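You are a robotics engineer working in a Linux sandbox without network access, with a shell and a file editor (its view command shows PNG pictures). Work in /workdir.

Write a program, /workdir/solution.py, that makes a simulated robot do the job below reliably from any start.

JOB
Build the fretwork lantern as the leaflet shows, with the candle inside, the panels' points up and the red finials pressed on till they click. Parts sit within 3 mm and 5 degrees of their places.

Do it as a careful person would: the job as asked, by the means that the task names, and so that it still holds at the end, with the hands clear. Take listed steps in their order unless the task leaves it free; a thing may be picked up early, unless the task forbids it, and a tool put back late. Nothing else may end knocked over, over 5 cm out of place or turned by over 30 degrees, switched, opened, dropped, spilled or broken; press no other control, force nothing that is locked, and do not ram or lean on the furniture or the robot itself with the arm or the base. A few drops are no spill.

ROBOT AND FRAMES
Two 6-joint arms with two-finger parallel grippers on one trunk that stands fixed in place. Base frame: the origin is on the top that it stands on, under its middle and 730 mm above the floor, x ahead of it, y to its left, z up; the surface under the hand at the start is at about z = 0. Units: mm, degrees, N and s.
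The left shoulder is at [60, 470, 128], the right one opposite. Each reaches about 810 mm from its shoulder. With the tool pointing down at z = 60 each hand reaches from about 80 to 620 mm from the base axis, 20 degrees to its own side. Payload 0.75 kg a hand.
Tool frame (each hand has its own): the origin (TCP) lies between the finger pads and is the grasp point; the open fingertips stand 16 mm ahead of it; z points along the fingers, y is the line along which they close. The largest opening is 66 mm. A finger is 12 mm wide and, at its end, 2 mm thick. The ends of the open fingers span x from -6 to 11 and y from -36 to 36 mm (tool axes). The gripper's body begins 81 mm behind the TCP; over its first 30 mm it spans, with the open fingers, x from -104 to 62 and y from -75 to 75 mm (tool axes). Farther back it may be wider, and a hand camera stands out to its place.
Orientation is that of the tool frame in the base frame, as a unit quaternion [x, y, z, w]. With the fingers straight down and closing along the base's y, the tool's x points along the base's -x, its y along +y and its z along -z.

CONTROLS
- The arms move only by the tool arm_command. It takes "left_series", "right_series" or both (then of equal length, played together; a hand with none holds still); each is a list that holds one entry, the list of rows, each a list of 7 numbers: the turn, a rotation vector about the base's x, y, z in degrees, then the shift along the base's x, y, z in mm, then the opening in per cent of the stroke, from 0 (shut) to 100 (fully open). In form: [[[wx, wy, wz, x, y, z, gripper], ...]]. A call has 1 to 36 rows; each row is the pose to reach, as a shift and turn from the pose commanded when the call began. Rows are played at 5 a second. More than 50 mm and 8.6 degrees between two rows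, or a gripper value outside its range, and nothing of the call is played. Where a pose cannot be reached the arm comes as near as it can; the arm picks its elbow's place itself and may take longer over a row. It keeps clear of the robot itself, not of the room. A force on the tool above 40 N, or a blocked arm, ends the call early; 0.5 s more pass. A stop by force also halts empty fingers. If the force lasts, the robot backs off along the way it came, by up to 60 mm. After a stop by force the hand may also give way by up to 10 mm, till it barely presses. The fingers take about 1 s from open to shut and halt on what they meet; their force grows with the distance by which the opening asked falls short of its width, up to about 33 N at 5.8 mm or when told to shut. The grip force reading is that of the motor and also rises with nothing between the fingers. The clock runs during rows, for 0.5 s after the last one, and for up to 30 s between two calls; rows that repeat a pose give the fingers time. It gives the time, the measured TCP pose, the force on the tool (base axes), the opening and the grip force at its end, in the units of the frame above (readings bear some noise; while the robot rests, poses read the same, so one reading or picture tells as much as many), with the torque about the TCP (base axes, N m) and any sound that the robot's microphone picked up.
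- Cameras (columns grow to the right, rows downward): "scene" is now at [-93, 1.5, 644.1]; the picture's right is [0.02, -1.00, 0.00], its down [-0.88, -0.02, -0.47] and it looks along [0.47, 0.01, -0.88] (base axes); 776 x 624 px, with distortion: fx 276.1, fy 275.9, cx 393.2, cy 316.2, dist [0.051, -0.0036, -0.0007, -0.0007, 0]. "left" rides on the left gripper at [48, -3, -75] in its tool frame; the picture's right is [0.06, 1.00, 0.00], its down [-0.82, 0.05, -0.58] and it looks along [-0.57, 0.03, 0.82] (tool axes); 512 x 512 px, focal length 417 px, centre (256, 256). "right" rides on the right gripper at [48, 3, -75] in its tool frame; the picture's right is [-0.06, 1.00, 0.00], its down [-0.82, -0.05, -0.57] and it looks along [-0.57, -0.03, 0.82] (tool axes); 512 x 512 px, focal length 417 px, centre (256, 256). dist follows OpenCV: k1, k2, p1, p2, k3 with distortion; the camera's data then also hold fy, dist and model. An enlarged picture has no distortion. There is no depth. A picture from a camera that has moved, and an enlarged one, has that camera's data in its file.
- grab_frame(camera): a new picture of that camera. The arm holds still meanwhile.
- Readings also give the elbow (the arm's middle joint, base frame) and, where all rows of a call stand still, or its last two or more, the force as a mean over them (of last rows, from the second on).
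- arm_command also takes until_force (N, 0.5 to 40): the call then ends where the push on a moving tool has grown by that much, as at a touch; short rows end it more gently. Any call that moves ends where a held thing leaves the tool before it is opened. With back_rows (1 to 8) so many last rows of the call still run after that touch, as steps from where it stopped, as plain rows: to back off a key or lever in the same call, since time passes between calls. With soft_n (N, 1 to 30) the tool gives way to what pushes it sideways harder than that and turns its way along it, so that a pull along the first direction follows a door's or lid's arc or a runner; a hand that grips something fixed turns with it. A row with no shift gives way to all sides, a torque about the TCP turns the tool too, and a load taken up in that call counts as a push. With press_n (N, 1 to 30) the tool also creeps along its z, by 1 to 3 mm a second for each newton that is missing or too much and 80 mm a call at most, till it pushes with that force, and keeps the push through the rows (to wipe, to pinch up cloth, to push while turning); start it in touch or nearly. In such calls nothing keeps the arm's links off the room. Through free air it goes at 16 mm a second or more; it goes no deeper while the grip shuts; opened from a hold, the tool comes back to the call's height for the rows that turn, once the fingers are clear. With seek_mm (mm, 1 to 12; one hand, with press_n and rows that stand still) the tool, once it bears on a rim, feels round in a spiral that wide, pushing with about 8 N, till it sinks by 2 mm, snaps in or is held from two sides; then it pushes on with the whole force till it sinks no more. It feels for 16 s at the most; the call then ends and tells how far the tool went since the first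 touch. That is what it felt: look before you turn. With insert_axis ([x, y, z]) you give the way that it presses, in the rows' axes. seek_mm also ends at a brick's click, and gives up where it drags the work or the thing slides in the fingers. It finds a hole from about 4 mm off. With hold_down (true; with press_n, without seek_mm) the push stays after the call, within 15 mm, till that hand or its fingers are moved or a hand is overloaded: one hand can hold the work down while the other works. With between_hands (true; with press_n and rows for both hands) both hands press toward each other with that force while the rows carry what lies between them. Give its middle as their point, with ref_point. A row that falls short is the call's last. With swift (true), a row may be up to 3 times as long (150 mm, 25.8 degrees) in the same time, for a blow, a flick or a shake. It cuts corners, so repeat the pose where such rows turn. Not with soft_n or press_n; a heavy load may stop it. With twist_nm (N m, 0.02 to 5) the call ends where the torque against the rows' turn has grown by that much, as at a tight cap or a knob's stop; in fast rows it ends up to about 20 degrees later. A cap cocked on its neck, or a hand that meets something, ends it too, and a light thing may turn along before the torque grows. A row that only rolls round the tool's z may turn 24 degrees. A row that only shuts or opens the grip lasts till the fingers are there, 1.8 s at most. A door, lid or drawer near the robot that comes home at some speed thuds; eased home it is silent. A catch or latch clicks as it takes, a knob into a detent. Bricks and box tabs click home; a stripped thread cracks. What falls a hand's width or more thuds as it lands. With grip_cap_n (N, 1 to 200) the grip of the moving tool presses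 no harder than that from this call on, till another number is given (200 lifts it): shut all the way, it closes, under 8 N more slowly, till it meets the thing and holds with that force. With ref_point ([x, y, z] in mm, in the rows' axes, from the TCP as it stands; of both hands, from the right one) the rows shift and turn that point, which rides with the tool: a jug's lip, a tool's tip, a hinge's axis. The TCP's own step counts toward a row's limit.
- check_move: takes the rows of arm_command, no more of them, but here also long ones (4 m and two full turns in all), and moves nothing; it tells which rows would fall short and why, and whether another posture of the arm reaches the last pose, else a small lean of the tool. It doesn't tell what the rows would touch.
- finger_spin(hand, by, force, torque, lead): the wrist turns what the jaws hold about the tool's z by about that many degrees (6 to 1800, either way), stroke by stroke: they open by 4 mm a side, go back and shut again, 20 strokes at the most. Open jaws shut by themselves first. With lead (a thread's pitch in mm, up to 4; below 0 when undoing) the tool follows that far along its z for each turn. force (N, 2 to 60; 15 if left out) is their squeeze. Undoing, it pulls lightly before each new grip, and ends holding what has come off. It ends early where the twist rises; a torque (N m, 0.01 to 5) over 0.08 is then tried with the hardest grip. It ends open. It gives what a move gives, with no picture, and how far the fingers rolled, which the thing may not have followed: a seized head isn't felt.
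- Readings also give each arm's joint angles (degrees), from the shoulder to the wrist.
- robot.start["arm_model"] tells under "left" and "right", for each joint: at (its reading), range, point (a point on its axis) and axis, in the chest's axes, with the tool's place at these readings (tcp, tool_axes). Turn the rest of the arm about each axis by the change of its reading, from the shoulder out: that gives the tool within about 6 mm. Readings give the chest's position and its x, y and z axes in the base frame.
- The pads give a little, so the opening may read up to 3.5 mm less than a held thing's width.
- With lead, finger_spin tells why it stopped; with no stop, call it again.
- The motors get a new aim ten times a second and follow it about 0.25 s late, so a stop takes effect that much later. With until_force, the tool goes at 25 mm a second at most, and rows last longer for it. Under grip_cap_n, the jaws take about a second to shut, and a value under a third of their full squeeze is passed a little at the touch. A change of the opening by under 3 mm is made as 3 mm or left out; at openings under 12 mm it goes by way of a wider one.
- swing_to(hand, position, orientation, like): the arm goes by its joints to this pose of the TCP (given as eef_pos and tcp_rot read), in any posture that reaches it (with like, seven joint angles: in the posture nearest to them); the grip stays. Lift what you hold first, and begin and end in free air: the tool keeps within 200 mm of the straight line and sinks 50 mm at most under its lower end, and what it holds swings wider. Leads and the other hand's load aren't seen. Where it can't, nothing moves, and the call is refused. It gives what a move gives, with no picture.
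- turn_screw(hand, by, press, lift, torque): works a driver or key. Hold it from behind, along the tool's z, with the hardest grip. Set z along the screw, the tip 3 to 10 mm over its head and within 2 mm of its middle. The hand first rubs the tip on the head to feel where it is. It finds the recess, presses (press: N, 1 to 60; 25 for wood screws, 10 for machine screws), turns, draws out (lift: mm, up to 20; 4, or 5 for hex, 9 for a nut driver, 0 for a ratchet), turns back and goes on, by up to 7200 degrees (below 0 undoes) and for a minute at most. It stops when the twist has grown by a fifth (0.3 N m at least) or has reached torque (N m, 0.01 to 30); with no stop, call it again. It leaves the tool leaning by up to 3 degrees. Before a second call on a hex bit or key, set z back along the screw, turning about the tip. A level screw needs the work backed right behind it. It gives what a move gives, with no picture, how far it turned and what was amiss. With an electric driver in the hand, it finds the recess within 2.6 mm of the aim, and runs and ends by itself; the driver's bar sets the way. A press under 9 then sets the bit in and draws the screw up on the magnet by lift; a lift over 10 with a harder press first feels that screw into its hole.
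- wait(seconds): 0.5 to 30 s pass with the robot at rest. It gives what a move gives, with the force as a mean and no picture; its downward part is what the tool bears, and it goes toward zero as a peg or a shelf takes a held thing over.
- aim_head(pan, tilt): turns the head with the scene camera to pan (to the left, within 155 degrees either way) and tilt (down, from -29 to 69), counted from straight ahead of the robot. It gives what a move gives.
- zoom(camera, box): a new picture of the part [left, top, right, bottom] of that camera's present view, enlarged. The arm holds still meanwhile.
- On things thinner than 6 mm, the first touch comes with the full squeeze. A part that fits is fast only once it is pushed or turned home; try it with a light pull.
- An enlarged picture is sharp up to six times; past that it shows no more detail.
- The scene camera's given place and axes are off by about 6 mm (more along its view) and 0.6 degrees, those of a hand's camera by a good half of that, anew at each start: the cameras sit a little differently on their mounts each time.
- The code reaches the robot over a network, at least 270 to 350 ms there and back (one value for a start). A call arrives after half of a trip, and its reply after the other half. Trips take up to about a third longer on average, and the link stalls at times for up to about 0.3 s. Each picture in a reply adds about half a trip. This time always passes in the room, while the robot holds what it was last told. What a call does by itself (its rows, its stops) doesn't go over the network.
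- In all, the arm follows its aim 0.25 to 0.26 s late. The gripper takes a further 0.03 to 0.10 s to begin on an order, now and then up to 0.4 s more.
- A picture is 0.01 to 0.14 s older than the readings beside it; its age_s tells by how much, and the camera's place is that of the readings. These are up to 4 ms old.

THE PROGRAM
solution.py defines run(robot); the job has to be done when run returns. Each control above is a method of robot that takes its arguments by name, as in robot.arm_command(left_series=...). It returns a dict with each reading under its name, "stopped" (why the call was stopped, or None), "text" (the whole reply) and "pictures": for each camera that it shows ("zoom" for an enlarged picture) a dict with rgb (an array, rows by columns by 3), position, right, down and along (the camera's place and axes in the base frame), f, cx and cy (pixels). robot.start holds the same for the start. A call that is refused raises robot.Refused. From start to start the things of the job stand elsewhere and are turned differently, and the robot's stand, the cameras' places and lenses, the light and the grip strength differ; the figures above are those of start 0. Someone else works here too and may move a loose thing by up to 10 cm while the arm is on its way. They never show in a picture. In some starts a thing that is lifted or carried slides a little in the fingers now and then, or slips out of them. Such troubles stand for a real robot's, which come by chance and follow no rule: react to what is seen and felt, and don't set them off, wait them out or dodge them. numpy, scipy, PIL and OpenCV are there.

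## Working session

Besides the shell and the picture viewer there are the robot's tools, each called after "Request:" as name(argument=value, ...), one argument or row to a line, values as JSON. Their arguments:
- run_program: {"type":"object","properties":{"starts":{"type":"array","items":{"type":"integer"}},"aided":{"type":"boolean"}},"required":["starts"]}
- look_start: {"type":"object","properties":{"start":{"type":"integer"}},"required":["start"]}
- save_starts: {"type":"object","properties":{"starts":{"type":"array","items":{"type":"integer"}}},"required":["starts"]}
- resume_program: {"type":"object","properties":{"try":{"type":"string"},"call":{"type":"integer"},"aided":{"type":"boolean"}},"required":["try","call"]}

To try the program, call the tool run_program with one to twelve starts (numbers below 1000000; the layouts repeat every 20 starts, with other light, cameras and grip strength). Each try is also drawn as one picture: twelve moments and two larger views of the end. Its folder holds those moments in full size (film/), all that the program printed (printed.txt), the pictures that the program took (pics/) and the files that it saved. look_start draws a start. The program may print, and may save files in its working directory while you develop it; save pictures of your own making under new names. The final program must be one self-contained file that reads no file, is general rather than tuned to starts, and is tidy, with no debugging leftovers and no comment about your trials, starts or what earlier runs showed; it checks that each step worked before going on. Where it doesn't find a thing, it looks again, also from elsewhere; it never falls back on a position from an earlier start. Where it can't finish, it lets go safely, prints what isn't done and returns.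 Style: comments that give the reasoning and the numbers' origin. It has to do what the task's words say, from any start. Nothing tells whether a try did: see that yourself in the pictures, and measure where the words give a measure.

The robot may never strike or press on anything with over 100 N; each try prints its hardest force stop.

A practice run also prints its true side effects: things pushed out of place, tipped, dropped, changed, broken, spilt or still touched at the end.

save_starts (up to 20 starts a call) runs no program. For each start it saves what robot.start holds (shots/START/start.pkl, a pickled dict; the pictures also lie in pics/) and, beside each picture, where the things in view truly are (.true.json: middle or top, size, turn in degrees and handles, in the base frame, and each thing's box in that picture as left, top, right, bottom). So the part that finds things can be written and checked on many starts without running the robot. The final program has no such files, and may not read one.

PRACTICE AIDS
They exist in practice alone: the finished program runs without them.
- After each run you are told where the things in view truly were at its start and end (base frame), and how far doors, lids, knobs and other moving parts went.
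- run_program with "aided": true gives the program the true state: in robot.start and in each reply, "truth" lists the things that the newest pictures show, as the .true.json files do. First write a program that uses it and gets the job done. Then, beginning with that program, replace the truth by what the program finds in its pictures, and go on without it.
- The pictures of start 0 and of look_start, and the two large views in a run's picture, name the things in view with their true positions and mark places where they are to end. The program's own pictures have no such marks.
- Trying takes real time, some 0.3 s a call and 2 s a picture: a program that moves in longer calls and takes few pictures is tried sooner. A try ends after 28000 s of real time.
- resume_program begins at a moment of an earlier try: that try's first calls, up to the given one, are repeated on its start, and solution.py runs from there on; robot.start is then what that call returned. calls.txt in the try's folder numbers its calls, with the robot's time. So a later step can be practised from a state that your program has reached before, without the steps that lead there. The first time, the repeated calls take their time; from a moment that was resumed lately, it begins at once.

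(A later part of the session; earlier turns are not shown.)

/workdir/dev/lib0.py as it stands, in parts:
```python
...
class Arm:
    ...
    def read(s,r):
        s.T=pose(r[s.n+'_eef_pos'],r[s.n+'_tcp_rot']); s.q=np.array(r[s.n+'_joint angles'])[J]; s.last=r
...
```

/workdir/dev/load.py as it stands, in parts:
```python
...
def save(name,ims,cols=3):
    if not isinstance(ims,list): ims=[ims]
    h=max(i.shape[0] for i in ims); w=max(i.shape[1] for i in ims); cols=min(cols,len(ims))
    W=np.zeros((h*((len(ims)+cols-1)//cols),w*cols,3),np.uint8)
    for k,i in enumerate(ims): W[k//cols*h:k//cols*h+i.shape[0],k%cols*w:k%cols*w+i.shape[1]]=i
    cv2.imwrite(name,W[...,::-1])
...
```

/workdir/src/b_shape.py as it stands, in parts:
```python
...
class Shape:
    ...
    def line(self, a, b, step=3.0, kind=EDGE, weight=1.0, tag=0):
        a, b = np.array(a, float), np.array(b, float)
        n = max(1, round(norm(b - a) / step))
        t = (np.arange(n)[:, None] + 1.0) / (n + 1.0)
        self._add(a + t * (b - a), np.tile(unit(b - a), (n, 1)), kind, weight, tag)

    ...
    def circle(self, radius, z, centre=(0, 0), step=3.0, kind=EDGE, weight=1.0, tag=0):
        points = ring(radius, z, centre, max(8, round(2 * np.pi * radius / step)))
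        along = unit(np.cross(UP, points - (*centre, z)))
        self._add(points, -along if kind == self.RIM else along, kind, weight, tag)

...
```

Request:
run_program(
  starts=[0,3],
)

```text
start 0: the program ran to its end; ended at 306 s after 289 calls; force stops 0; side effects: none; picture: runs/009_start0/film.png
truly, at the start (base frame, mm): lantern foot middle [220.0, 24.0, 11.0], turned 168.0 degrees; grooved post middle [173.0, 336.0, 75.0], turned 0.0 degrees; fretwork panel middle [303.0, 322.0, 56.0], turned 0.0 degrees; grooved post middle [173.0, 282.0, 75.0], turned 90.0 degrees; fretwork panel middle [303.0, 268.0, 56.0], turned 0.0 degrees; grooved post middle [173.0, 228.0, 75.0], turned -90.0 degrees; fretwork panel middle [303.0, 218.0, 56.0], turned 0.0 degrees; grooved post middle [173.0, 174.0, 75.0], turned 0.0 degrees; fretwork panel middle [303.0, 168.0, 56.0], turned 0.0 degrees; brass candle cup middle [429.0, -285.0, 7.0], turned 40.0 degrees; votive candle middle [160.0, -102.0, 20.0], turned -34.0 degrees; lantern roof middle [348.0, -155.0, 17.0], turned -90.0 degrees; brass cowl middle [40.0, -316.0, 20.0], turned -137.0 degrees; wooden finial middle [341.0, -352.0, 12.0], turned -132.0 degrees; wooden finial middle [384.0, 98.0, 12.0], turned -40.0 degrees; wooden finial middle [362.0, 46.0, 12.0], turned -123.0 degrees
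truly, at the end (base frame, mm): lantern foot middle [220.0, 24.0, 11.0], turned 168.0 degrees; grooved post middle [173.0, 336.0, 75.0], turned 0.0 degrees; fretwork panel middle [303.0, 322.0, 56.0], turned 0.0 degrees; grooved post middle [173.0, 282.0, 75.0], turned 90.0 degrees; fretwork panel middle [303.0, 268.0, 56.0], turned 0.0 degrees; grooved post middle [173.0, 228.0, 75.0], turned -90.0 degrees; fretwork panel middle [303.0, 218.0, 56.0], turned 0.0 degrees; grooved post middle [173.0, 174.0, 75.0], turned 0.0 degrees; fretwork panel middle [303.0, 168.0, 56.0], turned 0.0 degrees; brass candle cup middle [429.0, -285.0, 7.0], turned 40.0 degrees; votive candle middle [160.0, -102.0, 20.0], turned -34.0 degrees; lantern roof middle [348.0, -155.0, 17.0], turned -90.0 degrees; brass cowl middle [40.0, -316.0, 20.0], turned -137.0 degrees; wooden finial middle [341.0, -352.0, 12.0], turned -132.0 degrees; wooden finial middle [384.0, 98.0, 12.0], turned -40.0 degrees; wooden finial middle [362.0, 46.0, 12.0], turned -123.0 degrees

start 3: the program ran to its end; ended at 321 s after 289 calls; force stops 0; side effects: none; picture: runs/009_start3/film.png
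truly, at the start (base frame, mm): lantern foot middle [228.0, 40.0, 11.0], turned -85.0 degrees; grooved post middle [173.0, 336.0, 75.0], turned 0.0 degrees; fretwork panel middle [303.0, 322.0, 56.0], turned 0.0 degrees; grooved post middle [173.0, 282.0, 75.0], turned 90.0 degrees; fretwork panel middle [303.0, 268.0, 56.0], turned 0.0 degrees; grooved post middle [173.0, 228.0, 75.0], turned -90.0 degrees; fretwork panel middle [303.0, 218.0, 56.0], turned 0.0 degrees; grooved post middle [173.0, 174.0, 75.0], turned 0.0 degrees; fretwork panel middle [303.0, 168.0, 56.0], turned 0.0 degrees; brass candle cup middle [177.0, -354.0, 7.0], turned -34.0 degrees; votive candle middle [339.0, -47.0, 20.0], turned 141.0 degrees; lantern roof middle [348.0, -155.0, 17.0], turned -90.0 degrees; brass cowl middle [20.0, -289.0, 20.0], turned 144.0 degrees; wooden finial middle [98.0, -332.0, 12.0], turned -17.0 degrees; wooden finial middle [27.0, -76.0, 12.0], turned -121.0 degrees; wooden finial middle [82.0, -84.0, 12.0], turned 78.0 degrees
truly, at the end (base frame, mm): lantern foot middle [228.0, 40.0, 11.0], turned -85.0 degrees; grooved post middle [173.0, 336.0, 75.0], turned 0.0 degrees; fretwork panel middle [303.0, 322.0, 56.0], turned 0.0 degrees; grooved post middle [173.0, 282.0, 75.0], turned 90.0 degrees; fretwork panel middle [303.0, 268.0, 56.0], turned 0.0 degrees; grooved post middle [173.0, 228.0, 75.0], turned -90.0 degrees; fretwork panel middle [303.0, 218.0, 56.0], turned 0.0 degrees; grooved post middle [173.0, 174.0, 75.0], turned 0.0 degrees; fretwork panel middle [303.0, 168.0, 56.0], turned 0.0 degrees; brass candle cup middle [177.0, -354.0, 7.0], turned -34.0 degrees; votive candle middle [339.0, -47.0, 20.0], turned 141.0 degrees; lantern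 roof middle [348.0, -155.0, 17.0], turned -90.0 degrees; brass cowl middle [20.0, -289.0, 20.0], turned 144.0 degrees; wooden finial middle [98.0, -332.0, 12.0], turned -17.0 degrees; wooden finial middle [27.0, -76.0, 12.0], turned -121.0 degrees; wooden finial middle [82.0, -84.0, 12.0], turned 78.0 degrees
```

```bash
cd /workdir; cat > dev/plot.py <<'EOF'
import numpy as np,cv2
def panel(series,xr,yr,title='',w=300,h=240,line=False):
    im=np.full((h,w,3),255,np.uint8)
    f=lambda x,y:(int((x-xr[0])/(xr[1]-xr[0])*w),int(h-(y-yr[0])/(yr[1]-yr[0])*h))
    cv2.line(im,f(xr[0],0),f(xr[1],0),(180,)*3); cv2.line(im,f(0,yr[0]),f(0,yr[1]),(180,)*3)
    for (x,y),c in zip(series,[(200,0,0),(0,0,220),(0,150,0),(200,120,0),(150,0,150),(0,0,0)]):
        pts=[f(a,b) for a,b in zip(x,y)]
        for p in pts: cv2.circle(im,p,1,c,-1)
        if line: cv2.polylines(im,[np.array(pts)],False,c)
    cv2.putText(im,f'{title} x{xr} y{yr}',(3,12),0,.36,(0,0,0)); cv2.rectangle(im,(0,0),(w-1,h-1),(0,0,0))
    return im
EOF
cat > /tmp/a.py <<'EOF'
exec(open('/workdir/dev/load.py').read()); sys.path.insert(0,'/workdir/dev')
from plot import *
ims=[]
for s in (0,3):
    d=pickle.load(open(f'runs/009_start{s}/data.pkl','rb'))
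    qc,qa,qb=[np.array([x[k] for x in d]) for k in range(3)]
    rep=np.r_[False,(np.abs(np.diff(qc,axis=0)).sum(1)==0)]; n=len(d)//2; first=np.arange(len(d))<n
    for j in range(6):
        e=(qc-qa)[:,j]; m=(qb-qa)[:,j]
        ims.append(panel([(e[first&~rep],m[first&~rep]),(e[~first&~rep],m[~first&~rep]),(e[rep],m[rep])],(-1.6,1.6),(-1,1),f's{s} j{j+1}'))
save('/tmp/a.png',ims,6)
EOF
python3 /tmp/a.py
```

```text
(no output)
```

View /tmp/a.png

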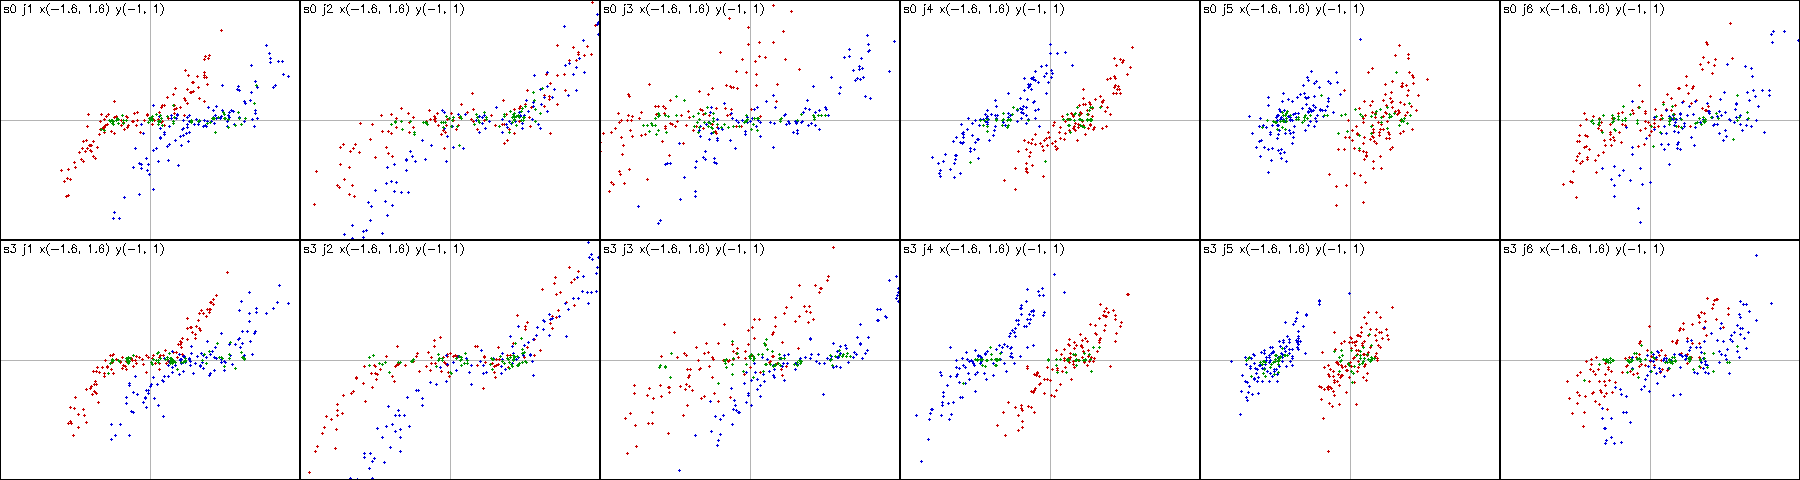

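```bash
cd /workdir; ls -la . src dev runs
```

```text
.:
total 40
drwxr-xr-x  8 agent agent 4096 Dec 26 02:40 .
drwxr-xr-x 22 root  root  4096 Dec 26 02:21 ..
drwxr-xr-x  3 agent agent 4096 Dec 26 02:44 dev
drwxr-xr-x  2 agent agent 4096 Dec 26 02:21 pics
drwxr-xr-x 13 agent agent 4096 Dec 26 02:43 runs
drwxr-xr-x 22 agent agent 4096 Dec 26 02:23 shots
-rw-r--r--  1 agent agent  871 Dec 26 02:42 solution.py
drwxr-xr-x  2 agent agent 4096 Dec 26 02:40 src
drwxr-xr-x  3 agent agent 4096 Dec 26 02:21 start0

dev:
total 36
drwxr-xr-x 3 agent agent 4096 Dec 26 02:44 .
drwxr-xr-x 8 agent agent 4096 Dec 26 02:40 ..
drwxr-xr-x 2 agent agent 4096 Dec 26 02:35 __pycache__
-rw-r--r-- 1 agent agent 1275 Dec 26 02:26 kin.py
-rw-r--r-- 1 agent agent 4168 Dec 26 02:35 lib0.py
-rw-r--r-- 1 agent agent 1659 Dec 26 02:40 load.py
-rw-r--r-- 1 agent agent  515 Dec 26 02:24 mont.py
-rw-r--r-- 1 agent agent  656 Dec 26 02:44 plot.py

runs:
total 52
drwxr-xr-x 13 agent agent 4096 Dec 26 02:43 .
drwxr-xr-x  8 agent agent 4096 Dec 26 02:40 ..
drwxr-xr-x  4 agent agent 4096 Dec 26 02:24 002_start0
drwxr-xr-x  4 agent agent 4096 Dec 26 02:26 003_start0
drwxr-xr-x  4 agent agent 4096 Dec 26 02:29 004_start0
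drwxr-xr-x  4 agent agent 4096 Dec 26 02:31 005_start0
drwxr-xr-x  4 agent agent 4096 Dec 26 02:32 006_start0
drwxr-xr-x  4 agent agent 4096 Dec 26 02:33 007_start15
drwxr-xr-x  4 agent agent 4096 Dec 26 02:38 008_start0
drwxr-xr-x  4 agent agent 4096 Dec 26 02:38 008_start3
drwxr-xr-x  4 agent agent 4096 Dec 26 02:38 008_start6
drwxr-xr-x  4 agent agent 4096 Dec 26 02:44 009_start0
drwxr-xr-x  4 agent agent 4096 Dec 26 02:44 009_start3

src:
total 32
drwxr-xr-x 2 agent agent 4096 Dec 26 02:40 .
drwxr-xr-x 8 agent agent 4096 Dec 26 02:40 ..
-rw-r--r-- 1 agent agent 2414 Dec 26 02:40 a_geom.py
-rw-r--r-- 1 agent agent 5567 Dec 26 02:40 b_shape.py
-rw-r--r-- 1 agent agent 8621 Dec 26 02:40 d_fit.py
```

```bash
cd /workdir; cat src/a_geom.py src/b_shape.py src/d_fit.py
```

```text
import itertools
import re

import cv2
import numpy as np
from scipy.spatial import ConvexHull
from scipy.spatial.transform import Rotation

# ----------------------------------------------------------------------------
# Geometry. Poses are 4x4 matrices; lengths are mm and angles degrees.
# ----------------------------------------------------------------------------
UP = np.array([0.0, 0.0, 1.0])


def rot_x(a):
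    c, s = np.cos(np.radians(a)), np.sin(np.radians(a))
    return np.array([[1.0, 0, 0], [0, c, -s], [0, s, c]])


def rot_y(a):
    c, s = np.cos(np.radians(a)), np.sin(np.radians(a))
    return np.array([[c, 0, s], [0, 1.0, 0], [-s, 0, c]])


def rot_z(a):
    c, s = np.cos(np.radians(a)), np.sin(np.radians(a))
    return np.array([[c, -s, 0], [s, c, 0], [0, 0, 1.0]])


def from_rotvec(v):
    return cv2.Rodrigues(np.radians(np.asarray(v, float)))[0]


def to_rotvec(R):
    return Rotation.from_matrix(R).as_rotvec(degrees=True)


def frame(p=(0, 0, 0), R=None):
    T = np.eye(4)
    T[:3, 3] = p
    if R is not None:
        T[:3, :3] = R
    return T


def inv(T):
    return frame(-T[:3, :3].T @ T[:3, 3], T[:3, :3].T)


def apply(T, points):
    return np.asarray(points, float) @ T[:3, :3].T + T[:3, 3]


def shifted(T, d):
    return frame(T[:3, 3] + d, T[:3, :3])


def nudged(T, d):
    """T shifted by d[:3] and turned about its own origin by the rotation vector d[3:]."""
    return frame(T[:3, 3] + d[:3], from_rotvec(d[3:]) @ T[:3, :3])


def difference(A, B):
    """The d for which nudged(B, d) is A."""
    return np.r_[A[:3, 3] - B[:3, 3], to_rotvec(A[:3, :3] @ B[:3, :3].T)]


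def norm(v):
    return float(np.linalg.norm(v))


def unit(v):
    return np.asarray(v, float) / np.maximum(np.linalg.norm(v, axis=-1, keepdims=True), 1e-9)


def wrap(a, period=360.0):
    return (a + period / 2) % period - period / 2


def yaw_of(T):
    return float(np.degrees(np.arctan2(T[1, 0] - T[0, 1], T[0, 0] + T[1, 1])))


def tilt_of(T):
    return float(np.degrees(np.arccos(np.clip(T[2, 2], -1, 1))))


def upright(T):
    """T with its tilt taken out."""
    return frame(T[:3, 3], rot_z(yaw_of(T)))


def pointing(yaw, lean=0.0, roll=0.0):
    """Tool axes with the fingers down and the hand's camera looking towards the bearing yaw;
    with lean the fingers point ahead along that bearing."""
    return rot_z(yaw) @ rot_y(-lean) @ rot_x(roll) @ np.diag([-1.0, 1.0, -1.0])


# ----------------------------------------------------------------------------
# Shapes: the edges that a camera can see of a part, and the solids that hide things.
# ----------------------------------------------------------------------------
class Solid:
    """A convex body, given by its corners."""

    def __init__(self, corners):
        self.corners = np.asarray(corners, float)
        planes = ConvexHull(self.corners).equations
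        self.planes = planes[np.unique(planes.round(4), axis=0, return_index=True)[1]]

    def hides(self, eye, points, margin):
        """Which points lie behind the body, grown by margin, as seen from eye."""
        start = self.planes[:, :3] @ eye + self.planes[:, 3] - margin
        slope = (points - eye) @ self.planes[:, :3].T
        slope[np.abs(slope) < 1e-9] = 1e-9
        t = -start / slope
        enter = np.where(slope < 0, t, 0).max(axis=1)
        leave = np.where(slope > 0, t, 1).min(axis=1)
        return (enter < leave) & (enter < 1)

    def distance(self, points):
        """A lower bound on each point's distance from the body; below zero inside."""
        return (points @ self.planes[:, :3].T + self.planes[:, 3]).max(axis=1)


def box(x, y, z):
    return Solid(list(itertools.product(x, y, z)))


def ring(radius, z, centre=(0, 0), n=12):
    a = np.arange(n) * 2 * np.pi / n
    return np.c_[centre[0] + radius * np.cos(a), centre[1] + radius * np.sin(a), np.full(n, float(z))]


class Shape:
    """Points along a part's edges, each with the edge's direction and its kind.

    An edge has the material on its left, seen from outside the part. Kind RIM says that the
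    other side is a hole, which is the darker side; kind EDGE says nothing about the sides.
    """
    EDGE, RIM = 0, 1

    def __init__(self):
        self.samples = np.zeros((0, 9))     # point, direction, kind, weight, tag
        self.turned = []                    # (profile, pose) of round surfaces, which show outlines
        self.solids = []                    # (solid, pose)

    def _add(self, points, directions, kind, weight, tag):
        extra = np.tile([kind, weight, tag], (len(points), 1))
        self.samples = np.vstack([self.samples, np.c_[points, directions, extra]])

    def line(self, a, b, step=3.0, kind=EDGE, weight=1.0, tag=0):
        a, b = np.array(a, float), np.array(b, float)
        n = max(1, round(norm(b - a) / step))
        t = (np.arange(n)[:, None] + 1.0) / (n + 1.0)
        self._add(a + t * (b - a), np.tile(unit(b - a), (n, 1)), kind, weight, tag)

    def outline(self, corners, z, **how):
        for a, b in zip(corners, corners[1:] + corners[:1]):
            self.line((*a, z), (*b, z), **how)

    def circle(self, radius, z, centre=(0, 0), step=3.0, kind=EDGE, weight=1.0, tag=0):
        points = ring(radius, z, centre, max(8, round(2 * np.pi * radius / step)))
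        along = unit(np.cross(UP, points - (*centre, z)))
        self._add(points, -along if kind == self.RIM else along, kind, weight, tag)

    def lathe(self, profile, solid=True):
        """A surface of revolution about z through the (radius, z) pairs of profile."""
        self.turned.append((np.array(profile, float), np.eye(4)))
        if solid:
            self.add_solid(Solid(np.vstack([ring(r, z, n=16) for r, z in profile])))

    def add_solid(self, solid):
        self.solids.append((solid, np.eye(4)))

    def joined(self, other, T):
        """This shape together with another one at the pose T in it."""
        both = Shape()
        moved = other.samples.copy()
        moved[:, :3] = apply(T, moved[:, :3])
        moved[:, 3:6] = moved[:, 3:6] @ T[:3, :3].T
        both.samples = np.vstack([self.samples, moved])
        both.turned = self.turned + [(p, T @ P) for p, P in other.turned]
        both.solids = self.solids + [(s, T @ P) for s, P in other.solids]
        return both

    def placed(self, T):
        return [(s, T @ P) for s, P in self.solids]

    def seen_from(self, eye):
        """The samples, with the outlines that the round surfaces show from eye (in the part's frame)."""
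        rows = [self.samples]
        for profile, P in self.turned:
            e = apply(inv(P), eye)
            bearing, far = np.arctan2(e[1], e[0]), max(np.hypot(e[0], e[1]), 1e-6)
            for (r0, z0), (r1, z1) in zip(profile, profile[1:]):
                length = np.hypot(r1 - r0, z1 - z0)
                n_r, n_z = (z1 - z0) / length, (r0 - r1) / length
                # The outline is the line of the cone where its normal is square to the line of sight.
                c = (n_r * r0 + n_z * (z0 - e[2])) / (n_r * far) if abs(n_r) > 1e-6 else 2.0
                if abs(c) < 0.98:
                    n = max(1, round(length / 2.0))
                    t = (np.arange(n)[:, None] + 0.5) / n
                    for a in (bearing - np.arccos(c), bearing + np.arccos(c)):
                        ends = apply(P, [[r * np.cos(a), r * np.sin(a), z] for r, z in ((r0, z0), (r1, z1))])
                        rest = np.r_[unit(ends[1] - ends[0]), self.EDGE, 1.0, 0]
                        rows.append(np.c_[ends[0] + t * (ends[1] - ends[0]), np.tile(rest, (n, 1))])
        return np.vstack(rows)


def hidden(eye, points, solids, margin):
    out = np.zeros(len(points), bool)
    for solid, T in solids:
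        back = inv(T)
        out |= solid.hides(apply(back, eye), apply(back, points), margin)
    return out


def square(half, centre=(0, 0)):
    return [(centre[0] + half * i, centre[1] + half * j) for i, j in ((1, 1), (-1, 1), (-1, -1), (1, -1))]


# ----------------------------------------------------------------------------
# Pictures, and fitting a shape's edges to them.
# ----------------------------------------------------------------------------
class View:
    """A picture without distortion, and the pose of its camera (x right, y down, z along)."""

    def __init__(self, picture):
        self.rgb = picture["rgb"]
        self.smooth = cv2.GaussianBlur(self.rgb.astype(np.float32), (0, 0), 0.7)
        axes = np.c_[picture["right"], picture["down"], picture["along"]]
        self.pose = frame(picture["position"], Rotation.from_matrix(axes).as_matrix())
        self.f = picture["f"]
        # The given centre counts from the picture's corner, array indices from the first pixel's middle.
        self.centre = np.array([picture["cx"], picture["cy"]]) - 0.5
        self.size = np.array(self.rgb.shape[1::-1])
        self.screens = []       # solids in front of everything: the hand's own fingers

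    @property
    def eye(self):
        return self.pose[:3, 3]

    def project(self, points):
        c = apply(inv(self.pose), points)
        return self.centre + self.f * c[..., :2] / np.maximum(c[..., 2:], 1e-3)

    def ray(self, pixel):
        xy = (np.asarray(pixel, float) - self.centre) / self.f
        return np.concatenate([xy, np.ones_like(xy[..., :1])], axis=-1) @ self.pose[:3, :3].T

    def on_level(self, pixel, z):
        d = self.ray(pixel)
        return self.eye + d * (z - self.eye[2]) / np.minimum(d[..., 2:], -1e-3)

    def shows(self, points, border=3):
        uv = self.project(points)
        return ((uv > border) & (uv < self.size - 1 - border)).all(axis=-1)

    def colours(self, uv):
        uv = np.asarray(uv, np.float32)
        grid = uv.reshape(uv.shape[0], -1, 2)
        out = cv2.remap(self.smooth, grid[..., 0], grid[..., 1], cv2.INTER_LINEAR, borderMode=cv2.BORDER_REPLICATE)
        return out.reshape(*uv.shape[:-1], 3)


def warmth(rgb):
    """Every part of the kit is redder than it is blue; the table, the leaflet and the robot are not."""
    return (rgb[..., 0] - rgb[..., 2]) / (rgb[..., 0] + rgb[..., 2] + 12.0)


class Matches:
    """For each visible edge sample of a shape: the likeliest picture edges along its normal."""
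    PEAKS = 4

    def __init__(self, view, shape, T, others, spread):
        rows = shape.seen_from(apply(inv(T), view.eye))
        points = apply(T, rows[:, :3])
        along = view.project(points + 0.01 * rows[:, 3:6] @ T[:3, :3].T) - view.project(points)
        depth = (points - view.eye) @ view.pose[:3, 2]
        keep = view.shows(points) & (depth > 10)
        keep &= np.linalg.norm(along, axis=1) * depth / (0.01 * view.f) > 0.08     # not seen end-on
        keep[keep] = ~(hidden(view.eye, points[keep], shape.placed(T), -0.12)
                       | hidden(view.eye, points[keep], others, 0.4)
                       | hidden(view.eye, points[keep], view.screens, 0.0))
        self.rows, self.points, depth = rows[keep], points[keep], depth[keep]
        self.count = len(self.rows)
        if not self.count:
            return
        along = unit(along[keep])
        self.normal = np.c_[-along[:, 1], along[:, 0]]      # to the edge's right, away from the material
        self.uv = view.project(self.points)
        self.scale = view.f / depth                         # pixels per mm
        slant = ((self.uv - view.centre) / view.f * self.normal).sum(axis=1)
        pull = np.c_[self.normal, -slant] @ view.pose[:3, :3].T * self.scale[:, None]
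        self.jacobian = np.c_[pull, np.radians(np.cross(self.points - T[:3, 3], pull))]
        self.doubt = np.sqrt(((self.jacobian @ spread) ** 2).sum(axis=1))
        self._find_peaks(view, along, int(np.clip(2.5 * np.percentile(self.doubt, 90) + 4, 5, 90)))

    def _find_peaks(self, view, along, reach):
        steps = np.arange(-reach - 2, reach + 3, dtype=float)
        line = self.uv[:, None] + steps[None, :, None] * self.normal[:, None]
        profile = sum(view.colours(line + k * along[:, None]) for k in (-1.5, 0, 1.5)) / 3
        change = (profile[:, 2:] - profile[:, :-2]) / 2
        steep = np.linalg.norm(change, axis=2)
        before, here, after = steep[:, :-2], steep[:, 1:-1], steep[:, 2:]
        inner, outer = profile[:, :-4], profile[:, 4:]
        # Contrast is taken relative to the brightness; 4 % a pixel is about what wood grain gives.
        contrast = here / (np.linalg.norm(profile[:, 2:-2], axis=2) + 40)
        strength = contrast ** 2 / (contrast ** 2 + 0.035 ** 2)
        strength *= (here > before) & (here >= after)
        strength *= np.maximum(warmth(inner), warmth(outer)) > 0.07
        strength *= (self.rows[:, 6, None] != Shape.RIM) | (outer.sum(axis=2) < inner.sum(axis=2))
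        inside = ((line[:, 2:-2] > 1) & (line[:, 2:-2] < view.size - 2)).all(axis=2)
        strength *= inside
        offset = steps[2:-2] + 0.5 * (before - after) / np.minimum(before - 2 * here + after, -1e-6) * (strength > 0)
        near = np.exp(-0.5 * (offset / (2 * self.doubt[:, None] + 3)) ** 2)
        best = np.argsort(-strength * near, axis=1)[:, :self.PEAKS]
        self.offset = np.take_along_axis(offset, best, axis=1)
        self.strength = np.take_along_axis(strength, best, axis=1)


class Fit:
    """A fitted pose, its covariance, and the share of the visible edges that were found in the picture."""

    def __init__(self, pose, covariance, support, count):
        self.pose, self.covariance, self.support, self.count = pose, covariance, support, count

    @property
    def sigma(self):
        return np.sqrt(np.diag(self.covariance))


def fit_pose(views, shape, guess, sigma, others=(), tries=1500):
    """The pose near guess at which the shape's edges lie on the pictures' edges.

    sigma says how far off the guess may be: six standard deviations (shift, turn) or a covariance.
    Many poses drawn from that spread are scored first, since a part's edges run close beside
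    one another and a plain descent would settle on the wrong one.
    """
    prior = np.diag(np.square(sigma, dtype=float)) if np.ndim(sigma) == 1 else np.array(sigma)
    stiffness, root = np.linalg.inv(prior), np.linalg.cholesky(prior)
    rng = np.random.default_rng(0)
    T, result = guess, Fit(guess, prior, 0.0, 0)
    for share, draws in ((1.0, tries), (0.35, tries // 3), (0.08, 0), (0.02, 0)):
        found = [m for m in (Matches(v, shape, T, others, share * root) for v in views) if m.count]
        if sum(m.count for m in found) < 6:
            return Fit(guess, prior, 0.0, 0)
        J, offset, strength, doubt, scale, rows = (
            np.concatenate([getattr(m, k) for m in found])
            for k in ("jacobian", "offset", "strength", "doubt", "scale", "rows"))
        weight = rows[:, 7]
        sharp = np.hypot(0.55, 0.1 * scale)         # pixels: blur, and 0.1 mm for the model
        moved = difference(T, guess)

        def agreement(d, width):
            miss = offset - (d @ J.T)[..., None]
            return strength * np.exp(-0.5 * (miss / width[:, None]) ** 2)

        def score(d, width):
            far = np.einsum("...i,ij,...j", d + moved, stiffness, d + moved)
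            return agreement(d, width).max(axis=-1) @ weight - 0.004 * weight.sum() * far

        def descend(d, widths):
            for width in widths:
                agree = agreement(d, width)
                total = agree.sum(axis=1)
                target = (agree * offset).sum(axis=1) / (total + 1e-9)
                # Neighbouring samples share their errors, so about three count as one.
                w = weight * total / (total + 0.3) / width ** 2 / 3
                H = J.T @ (J * w[:, None]) + stiffness
                d = np.linalg.solve(H, J.T @ (w * target) - stiffness @ moved)
            return d, H

        starts = np.zeros((1, 6))
        if draws:
            drawn = (rng.standard_normal((draws, 6)) @ (share * root).T).astype(np.float32)
            marks = np.concatenate([score(part, np.hypot(sharp, 0.25 * doubt))
                                    for part in np.array_split(drawn, 1 + draws // 200)])
            starts = np.vstack([starts, drawn[np.argsort(-marks)[:10]]])
        widths = [np.hypot(sharp, k * doubt) for k in (0.25, 0.25, 0.15, 0.1, 0.05, 0, 0, 0)]
        d, H = max((descend(d, widths) for d in starts), key=lambda r: score(r[0], sharp))
        T = nudged(T, d)
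        hits = (np.abs(offset - (J @ d)[:, None]) < 2 * sharp[:, None]) & (strength > 0.25)
        result = Fit(T, np.linalg.inv(H), float(hits.any(axis=1) @ weight / weight.sum()), len(weight))
    return result
```

```bash
cd /workdir; cat dev/lib0.py dev/load.py dev/mont.py; cat solution.py
```

```text
"""quick exploratory helpers"""
import numpy as np, pickle, time
from scipy.spatial.transform import Rotation as Ro
np.set_printoptions(precision=2,suppress=True,linewidth=200)
J=[0,1,3,4,5,6]
def Rz(a):
    c,s=np.cos(np.radians(a)),np.sin(np.radians(a)); return np.array([[c,-s,0],[s,c,0],[0,0,1.]])
def Ry(a):
    c,s=np.cos(np.radians(a)),np.sin(np.radians(a)); return np.array([[c,0,s],[0,1.,0],[-s,0,c]])
def Rx(a):
    c,s=np.cos(np.radians(a)),np.sin(np.radians(a)); return np.array([[1.,0,0],[0,c,-s],[0,s,c]])
def down(yaw=0,tilt=0,roll=0):
    return Rz(yaw)@Ry(-tilt)@Rx(roll)@np.diag([-1.,1,-1])
def mk(p,R):
    T=np.eye(4);T[:3,:3]=R;T[:3,3]=p;return T
def pose(p,qt): return mk(p,Ro.from_quat(qt).as_matrix())
class Kin:
    L1,A1,L2,L3=305.85,11.21,300.,199.7
    def __init__(s,name):
        s.s=1 if name=='right' else -1; s.S=np.array([60,-470*s.s,128.1])
    def fk(s,q):
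        R=Rz(s.s*q[0]); p=s.S+R@Ry(q[1]+s.A1)[:,2]*s.L1
        R=R@Ry(q[1]+q[2]); p=p+R[:,2]*s.L2
        R=R@Rz(s.s*q[3])@Ry(q[4])@Rz(s.s*q[5])
        return mk(p+R[:,2]*s.L3,R)
    def ik(s,T):
        w=T[:3,3]-s.L3*T[:3,2]-s.S; az=np.degrees(np.arctan2(w[1],w[0])); r=np.hypot(w[0],w[1]); d=np.linalg.norm(w)
        if d>s.L1+s.L2: return None
        a=np.degrees(np.arctan2(r,w[2]))
        u=a-np.degrees(np.arccos((s.L1**2+d*d-s.L2**2)/(2*s.L1*d))); f=a+np.degrees(np.arccos((s.L2**2+d*d-s.L1**2)/(2*s.L2*d)))
        M=(Rz(az)@Ry(f)).T@T[:3,:3]
        return np.array([s.s*az,u-s.A1,f-u+s.A1,s.s*np.degrees(np.arctan2(M[1,2],M[0,2])),np.degrees(np.arccos(M[2,2])),s.s*np.degrees(np.arctan2(M[2,1],-M[2,0]))])
    def ok(s,T):
        q=s.ik(T)
        return q is not None and -50<q[0]<74.5 and q[1]<68 and q[2]>22 and q[4]<123 and abs(q[5])<170 and q[4]>10
class Arm:
    def __init__(s,robot,name,log):
        s.r=robot;s.n=name;s.log=log
        s.K=Kin(name)
        s.read(robot.start); s.C=s.T.copy(); s.g=100
    def read(s,r):
        s.T=pose(r[s.n+'_eef_pos'],r[s.n+'_tcp_rot']); s.q=np.array(r[s.n+'_joint angles'])[J]; s.last=r
    def play(s,Ts,g=None,**k):
        if g is not None: s.g=g
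        for a in range(0,len(Ts),36):
            rows=[list(map(float,np.r_[Ro.from_matrix(T[:3,:3]@s.C[:3,:3].T).as_rotvec(degrees=True),T[:3,3]-s.C[:3,3],s.g])) for T in Ts[a:a+36]]
            r=s.r.arm_command(**{s.n+'_series':[rows]},**k)
            s.C=Ts[a:a+36][-1].copy(); s.read(r)
            s.log.append(('cmd',s.n,s.C.copy(),{a:b for a,b in r.items() if a!='pictures'}))
            if r['stopped'] or 'out of reach' in r['text']:
                print('STOP',r['stopped'],[l for l in r['text'].split('\n') if 'reach' in l]); s.C=s.T.copy(); break
        return r
    def go(s,T,v=30,w=7,**k):
        d=T[:3,3]-s.C[:3,3]; rv=Ro.from_matrix(T[:3,:3]@s.C[:3,:3].T).as_rotvec()
        n=int(max(1,np.ceil(np.linalg.norm(d)/v),np.ceil(np.degrees(np.linalg.norm(rv))/w)))
        return s.play([mk(s.C[:3,3]+d*i/n,Ro.from_rotvec(rv*i/n).as_matrix()@s.C[:3,:3]) for i in range(1,n+1)],**k)
    def jgo(s,T,**k):
        a=s.K.ik(s.C); b=s.K.ik(T)
        for n in range(1,200):
            Ts=[s.K.fk(a+(b-a)*i/n) for i in range(n+1)]
            if all(np.linalg.norm(A[:3,3]-B[:3,3])<40 and Ro.from_matrix(A[:3,:3]@B[:3,:3].T).magnitude()<np.radians(8) for A,B in zip(Ts,Ts[1:])): break
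        return s.play(Ts[1:],**k)
    def fine(s,T,n=3):
        for i in range(n):
            C=s.C.copy(); C[:3,3]+=T[:3,3]-s.T[:3,3]; C[:3,:3]=T[:3,:3]@s.T[:3,:3].T@C[:3,:3]
            s.go(C)
    def grip(s,g,**k):
        return s.play([s.C.copy()]*2,g=g,**k)
    def pic(s,box=None,cam=None):
        cam=cam or s.n
        r=s.r.zoom(camera=cam,box=[float(b) for b in box]) if box is not None else s.r.grab_frame(camera=cam)
        p=r['pictures']['zoom' if box is not None else cam]
        s.log.append(('pic',cam,p,r.get('truth'),{a:b for a,b in s.last.items() if a!='pictures'},s.C.copy()))
        return p
def proj(p,X):
    d=np.array(X,float)-p['position']
    return np.array([p['cx']+p['f']*(d@p['right'])/(d@p['along']),p['cy']+p['f']*(d@p['down'])/(d@p['along'])])
def lift(A,h,v=10):
    C=A.C.copy(); C[2,3]+=h; return A.go(C,v=v)
import glob,os,pickle,time,sys
for _f in sorted(glob.glob('/workdir/src/*.py')):
    exec(compile(open(_f).read(),_f,'exec'))
np.set_printoptions(precision=2,suppress=True,linewidth=200)
def draw(view,items,scale=2,others=()):
    im=cv2.resize(view.rgb,None,fx=scale,fy=scale,interpolation=cv2.INTER_CUBIC)
    for k,(shape,T) in enumerate(items):
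        oth=list(others)+[s for j,(sh,P) in enumerate(items) if j!=k for s in sh.placed(P)]
        m=Matches(view,shape,T,oth,np.eye(6)*1e-3)
        if not m.count: continue
        hit=((np.abs(m.offset)<2*np.hypot(.55,.1*m.scale)[:,None])&(m.strength>.25)).any(axis=1)
        for u,h in zip(m.uv,hit):
            cv2.circle(im,tuple(int(v) for v in np.round(((u+.5)*scale-.5)*16)),int(16*max(1,scale*.6)),(0,255,255) if h else (255,0,255),-1,cv2.LINE_AA,4)
    return im
def save(name,ims,cols=3):
    if not isinstance(ims,list): ims=[ims]
    h=max(i.shape[0] for i in ims); w=max(i.shape[1] for i in ims); cols=min(cols,len(ims))
    W=np.zeros((h*((len(ims)+cols-1)//cols),w*cols,3),np.uint8)
    for k,i in enumerate(ims): W[k//cols*h:k//cols*h+i.shape[0],k%cols*w:k%cols*w+i.shape[1]]=i
    cv2.imwrite(name,W[...,::-1])
def resid(view,shape,T,others=()):
    """mean residual (mm, outward +) by tag"""
    m=Matches(view,shape,T,others,np.eye(6)*.15)
    out={}
    k=np.argmax(m.strength*np.exp(-.5*(m.offset/m.scale[:,None]/.8)**2),axis=1)
    o=m.offset[np.arange(m.count),k]/m.scale; s=m.strength[np.arange(m.count),k]
    for t in np.unique(m.rows[:,8]):
        sel=(m.rows[:,8]==t)&(s>.3)&(np.abs(o)<1.5)
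        if sel.sum()>2: out[int(t)]=round(float(np.median(o[sel])),2)
    return out
import sys
from PIL import Image, ImageDraw
# usage: mont.py out cols width files...
out=sys.argv[1]; cols=int(sys.argv[2]); w=int(sys.argv[3]); fs=sys.argv[4:]
ims=[Image.open(f).convert('RGB') for f in fs]
ims=[i.resize((w,int(i.height*w/i.width)),Image.LANCZOS) for i in ims]
h=max(i.height for i in ims)
W=Image.new('RGB',(cols*w,h*((len(ims)+cols-1)//cols)))
for k,i in enumerate(ims):
    ImageDraw.Draw(i).text((3,3),fs[k].split('/')[-1],fill=(255,255,0))
    W.paste(i,((k%cols)*w,(k//cols)*h))
W.save(out)
import sys,re; sys.path.insert(0,'/workdir/dev')
from lib0 import *
def run(robot):
    log=[]
    L=Arm(robot,'left',log); R=Arm(robot,'right',log)
    rng=np.random.default_rng(1); data=[]
    R.jgo(mk([300,-330,250],down(0)))
    for p in ([250,50,200],[300,350,220]):
        L.jgo(mk(p,down(0)))
        q0=L.K.ik(L.C); D=np.array([.35,.65,.5,.25,.15,.35])
        for i in range(110):
            q=L.K.ik(L.T)
            qc=q+rng.uniform(-2.2,2.2,6)*D+0.2*(q0-q)
            r=L.play([L.K.fk(qc)])
            data.append((qc,q,L.K.ik(L.T),L.q,r['clock'],r['left_wrist_force'],r['left_torque']))
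            if i%10==9:
                for k in range(3):
                    q=L.K.ik(L.T); r=L.play([L.K.fk(qc)])
                    data.append((qc,q,L.K.ik(L.T),L.q,r['clock'],r['left_wrist_force'],r['left_torque']))
    pickle.dump(data,open('data.pkl','wb'))
```

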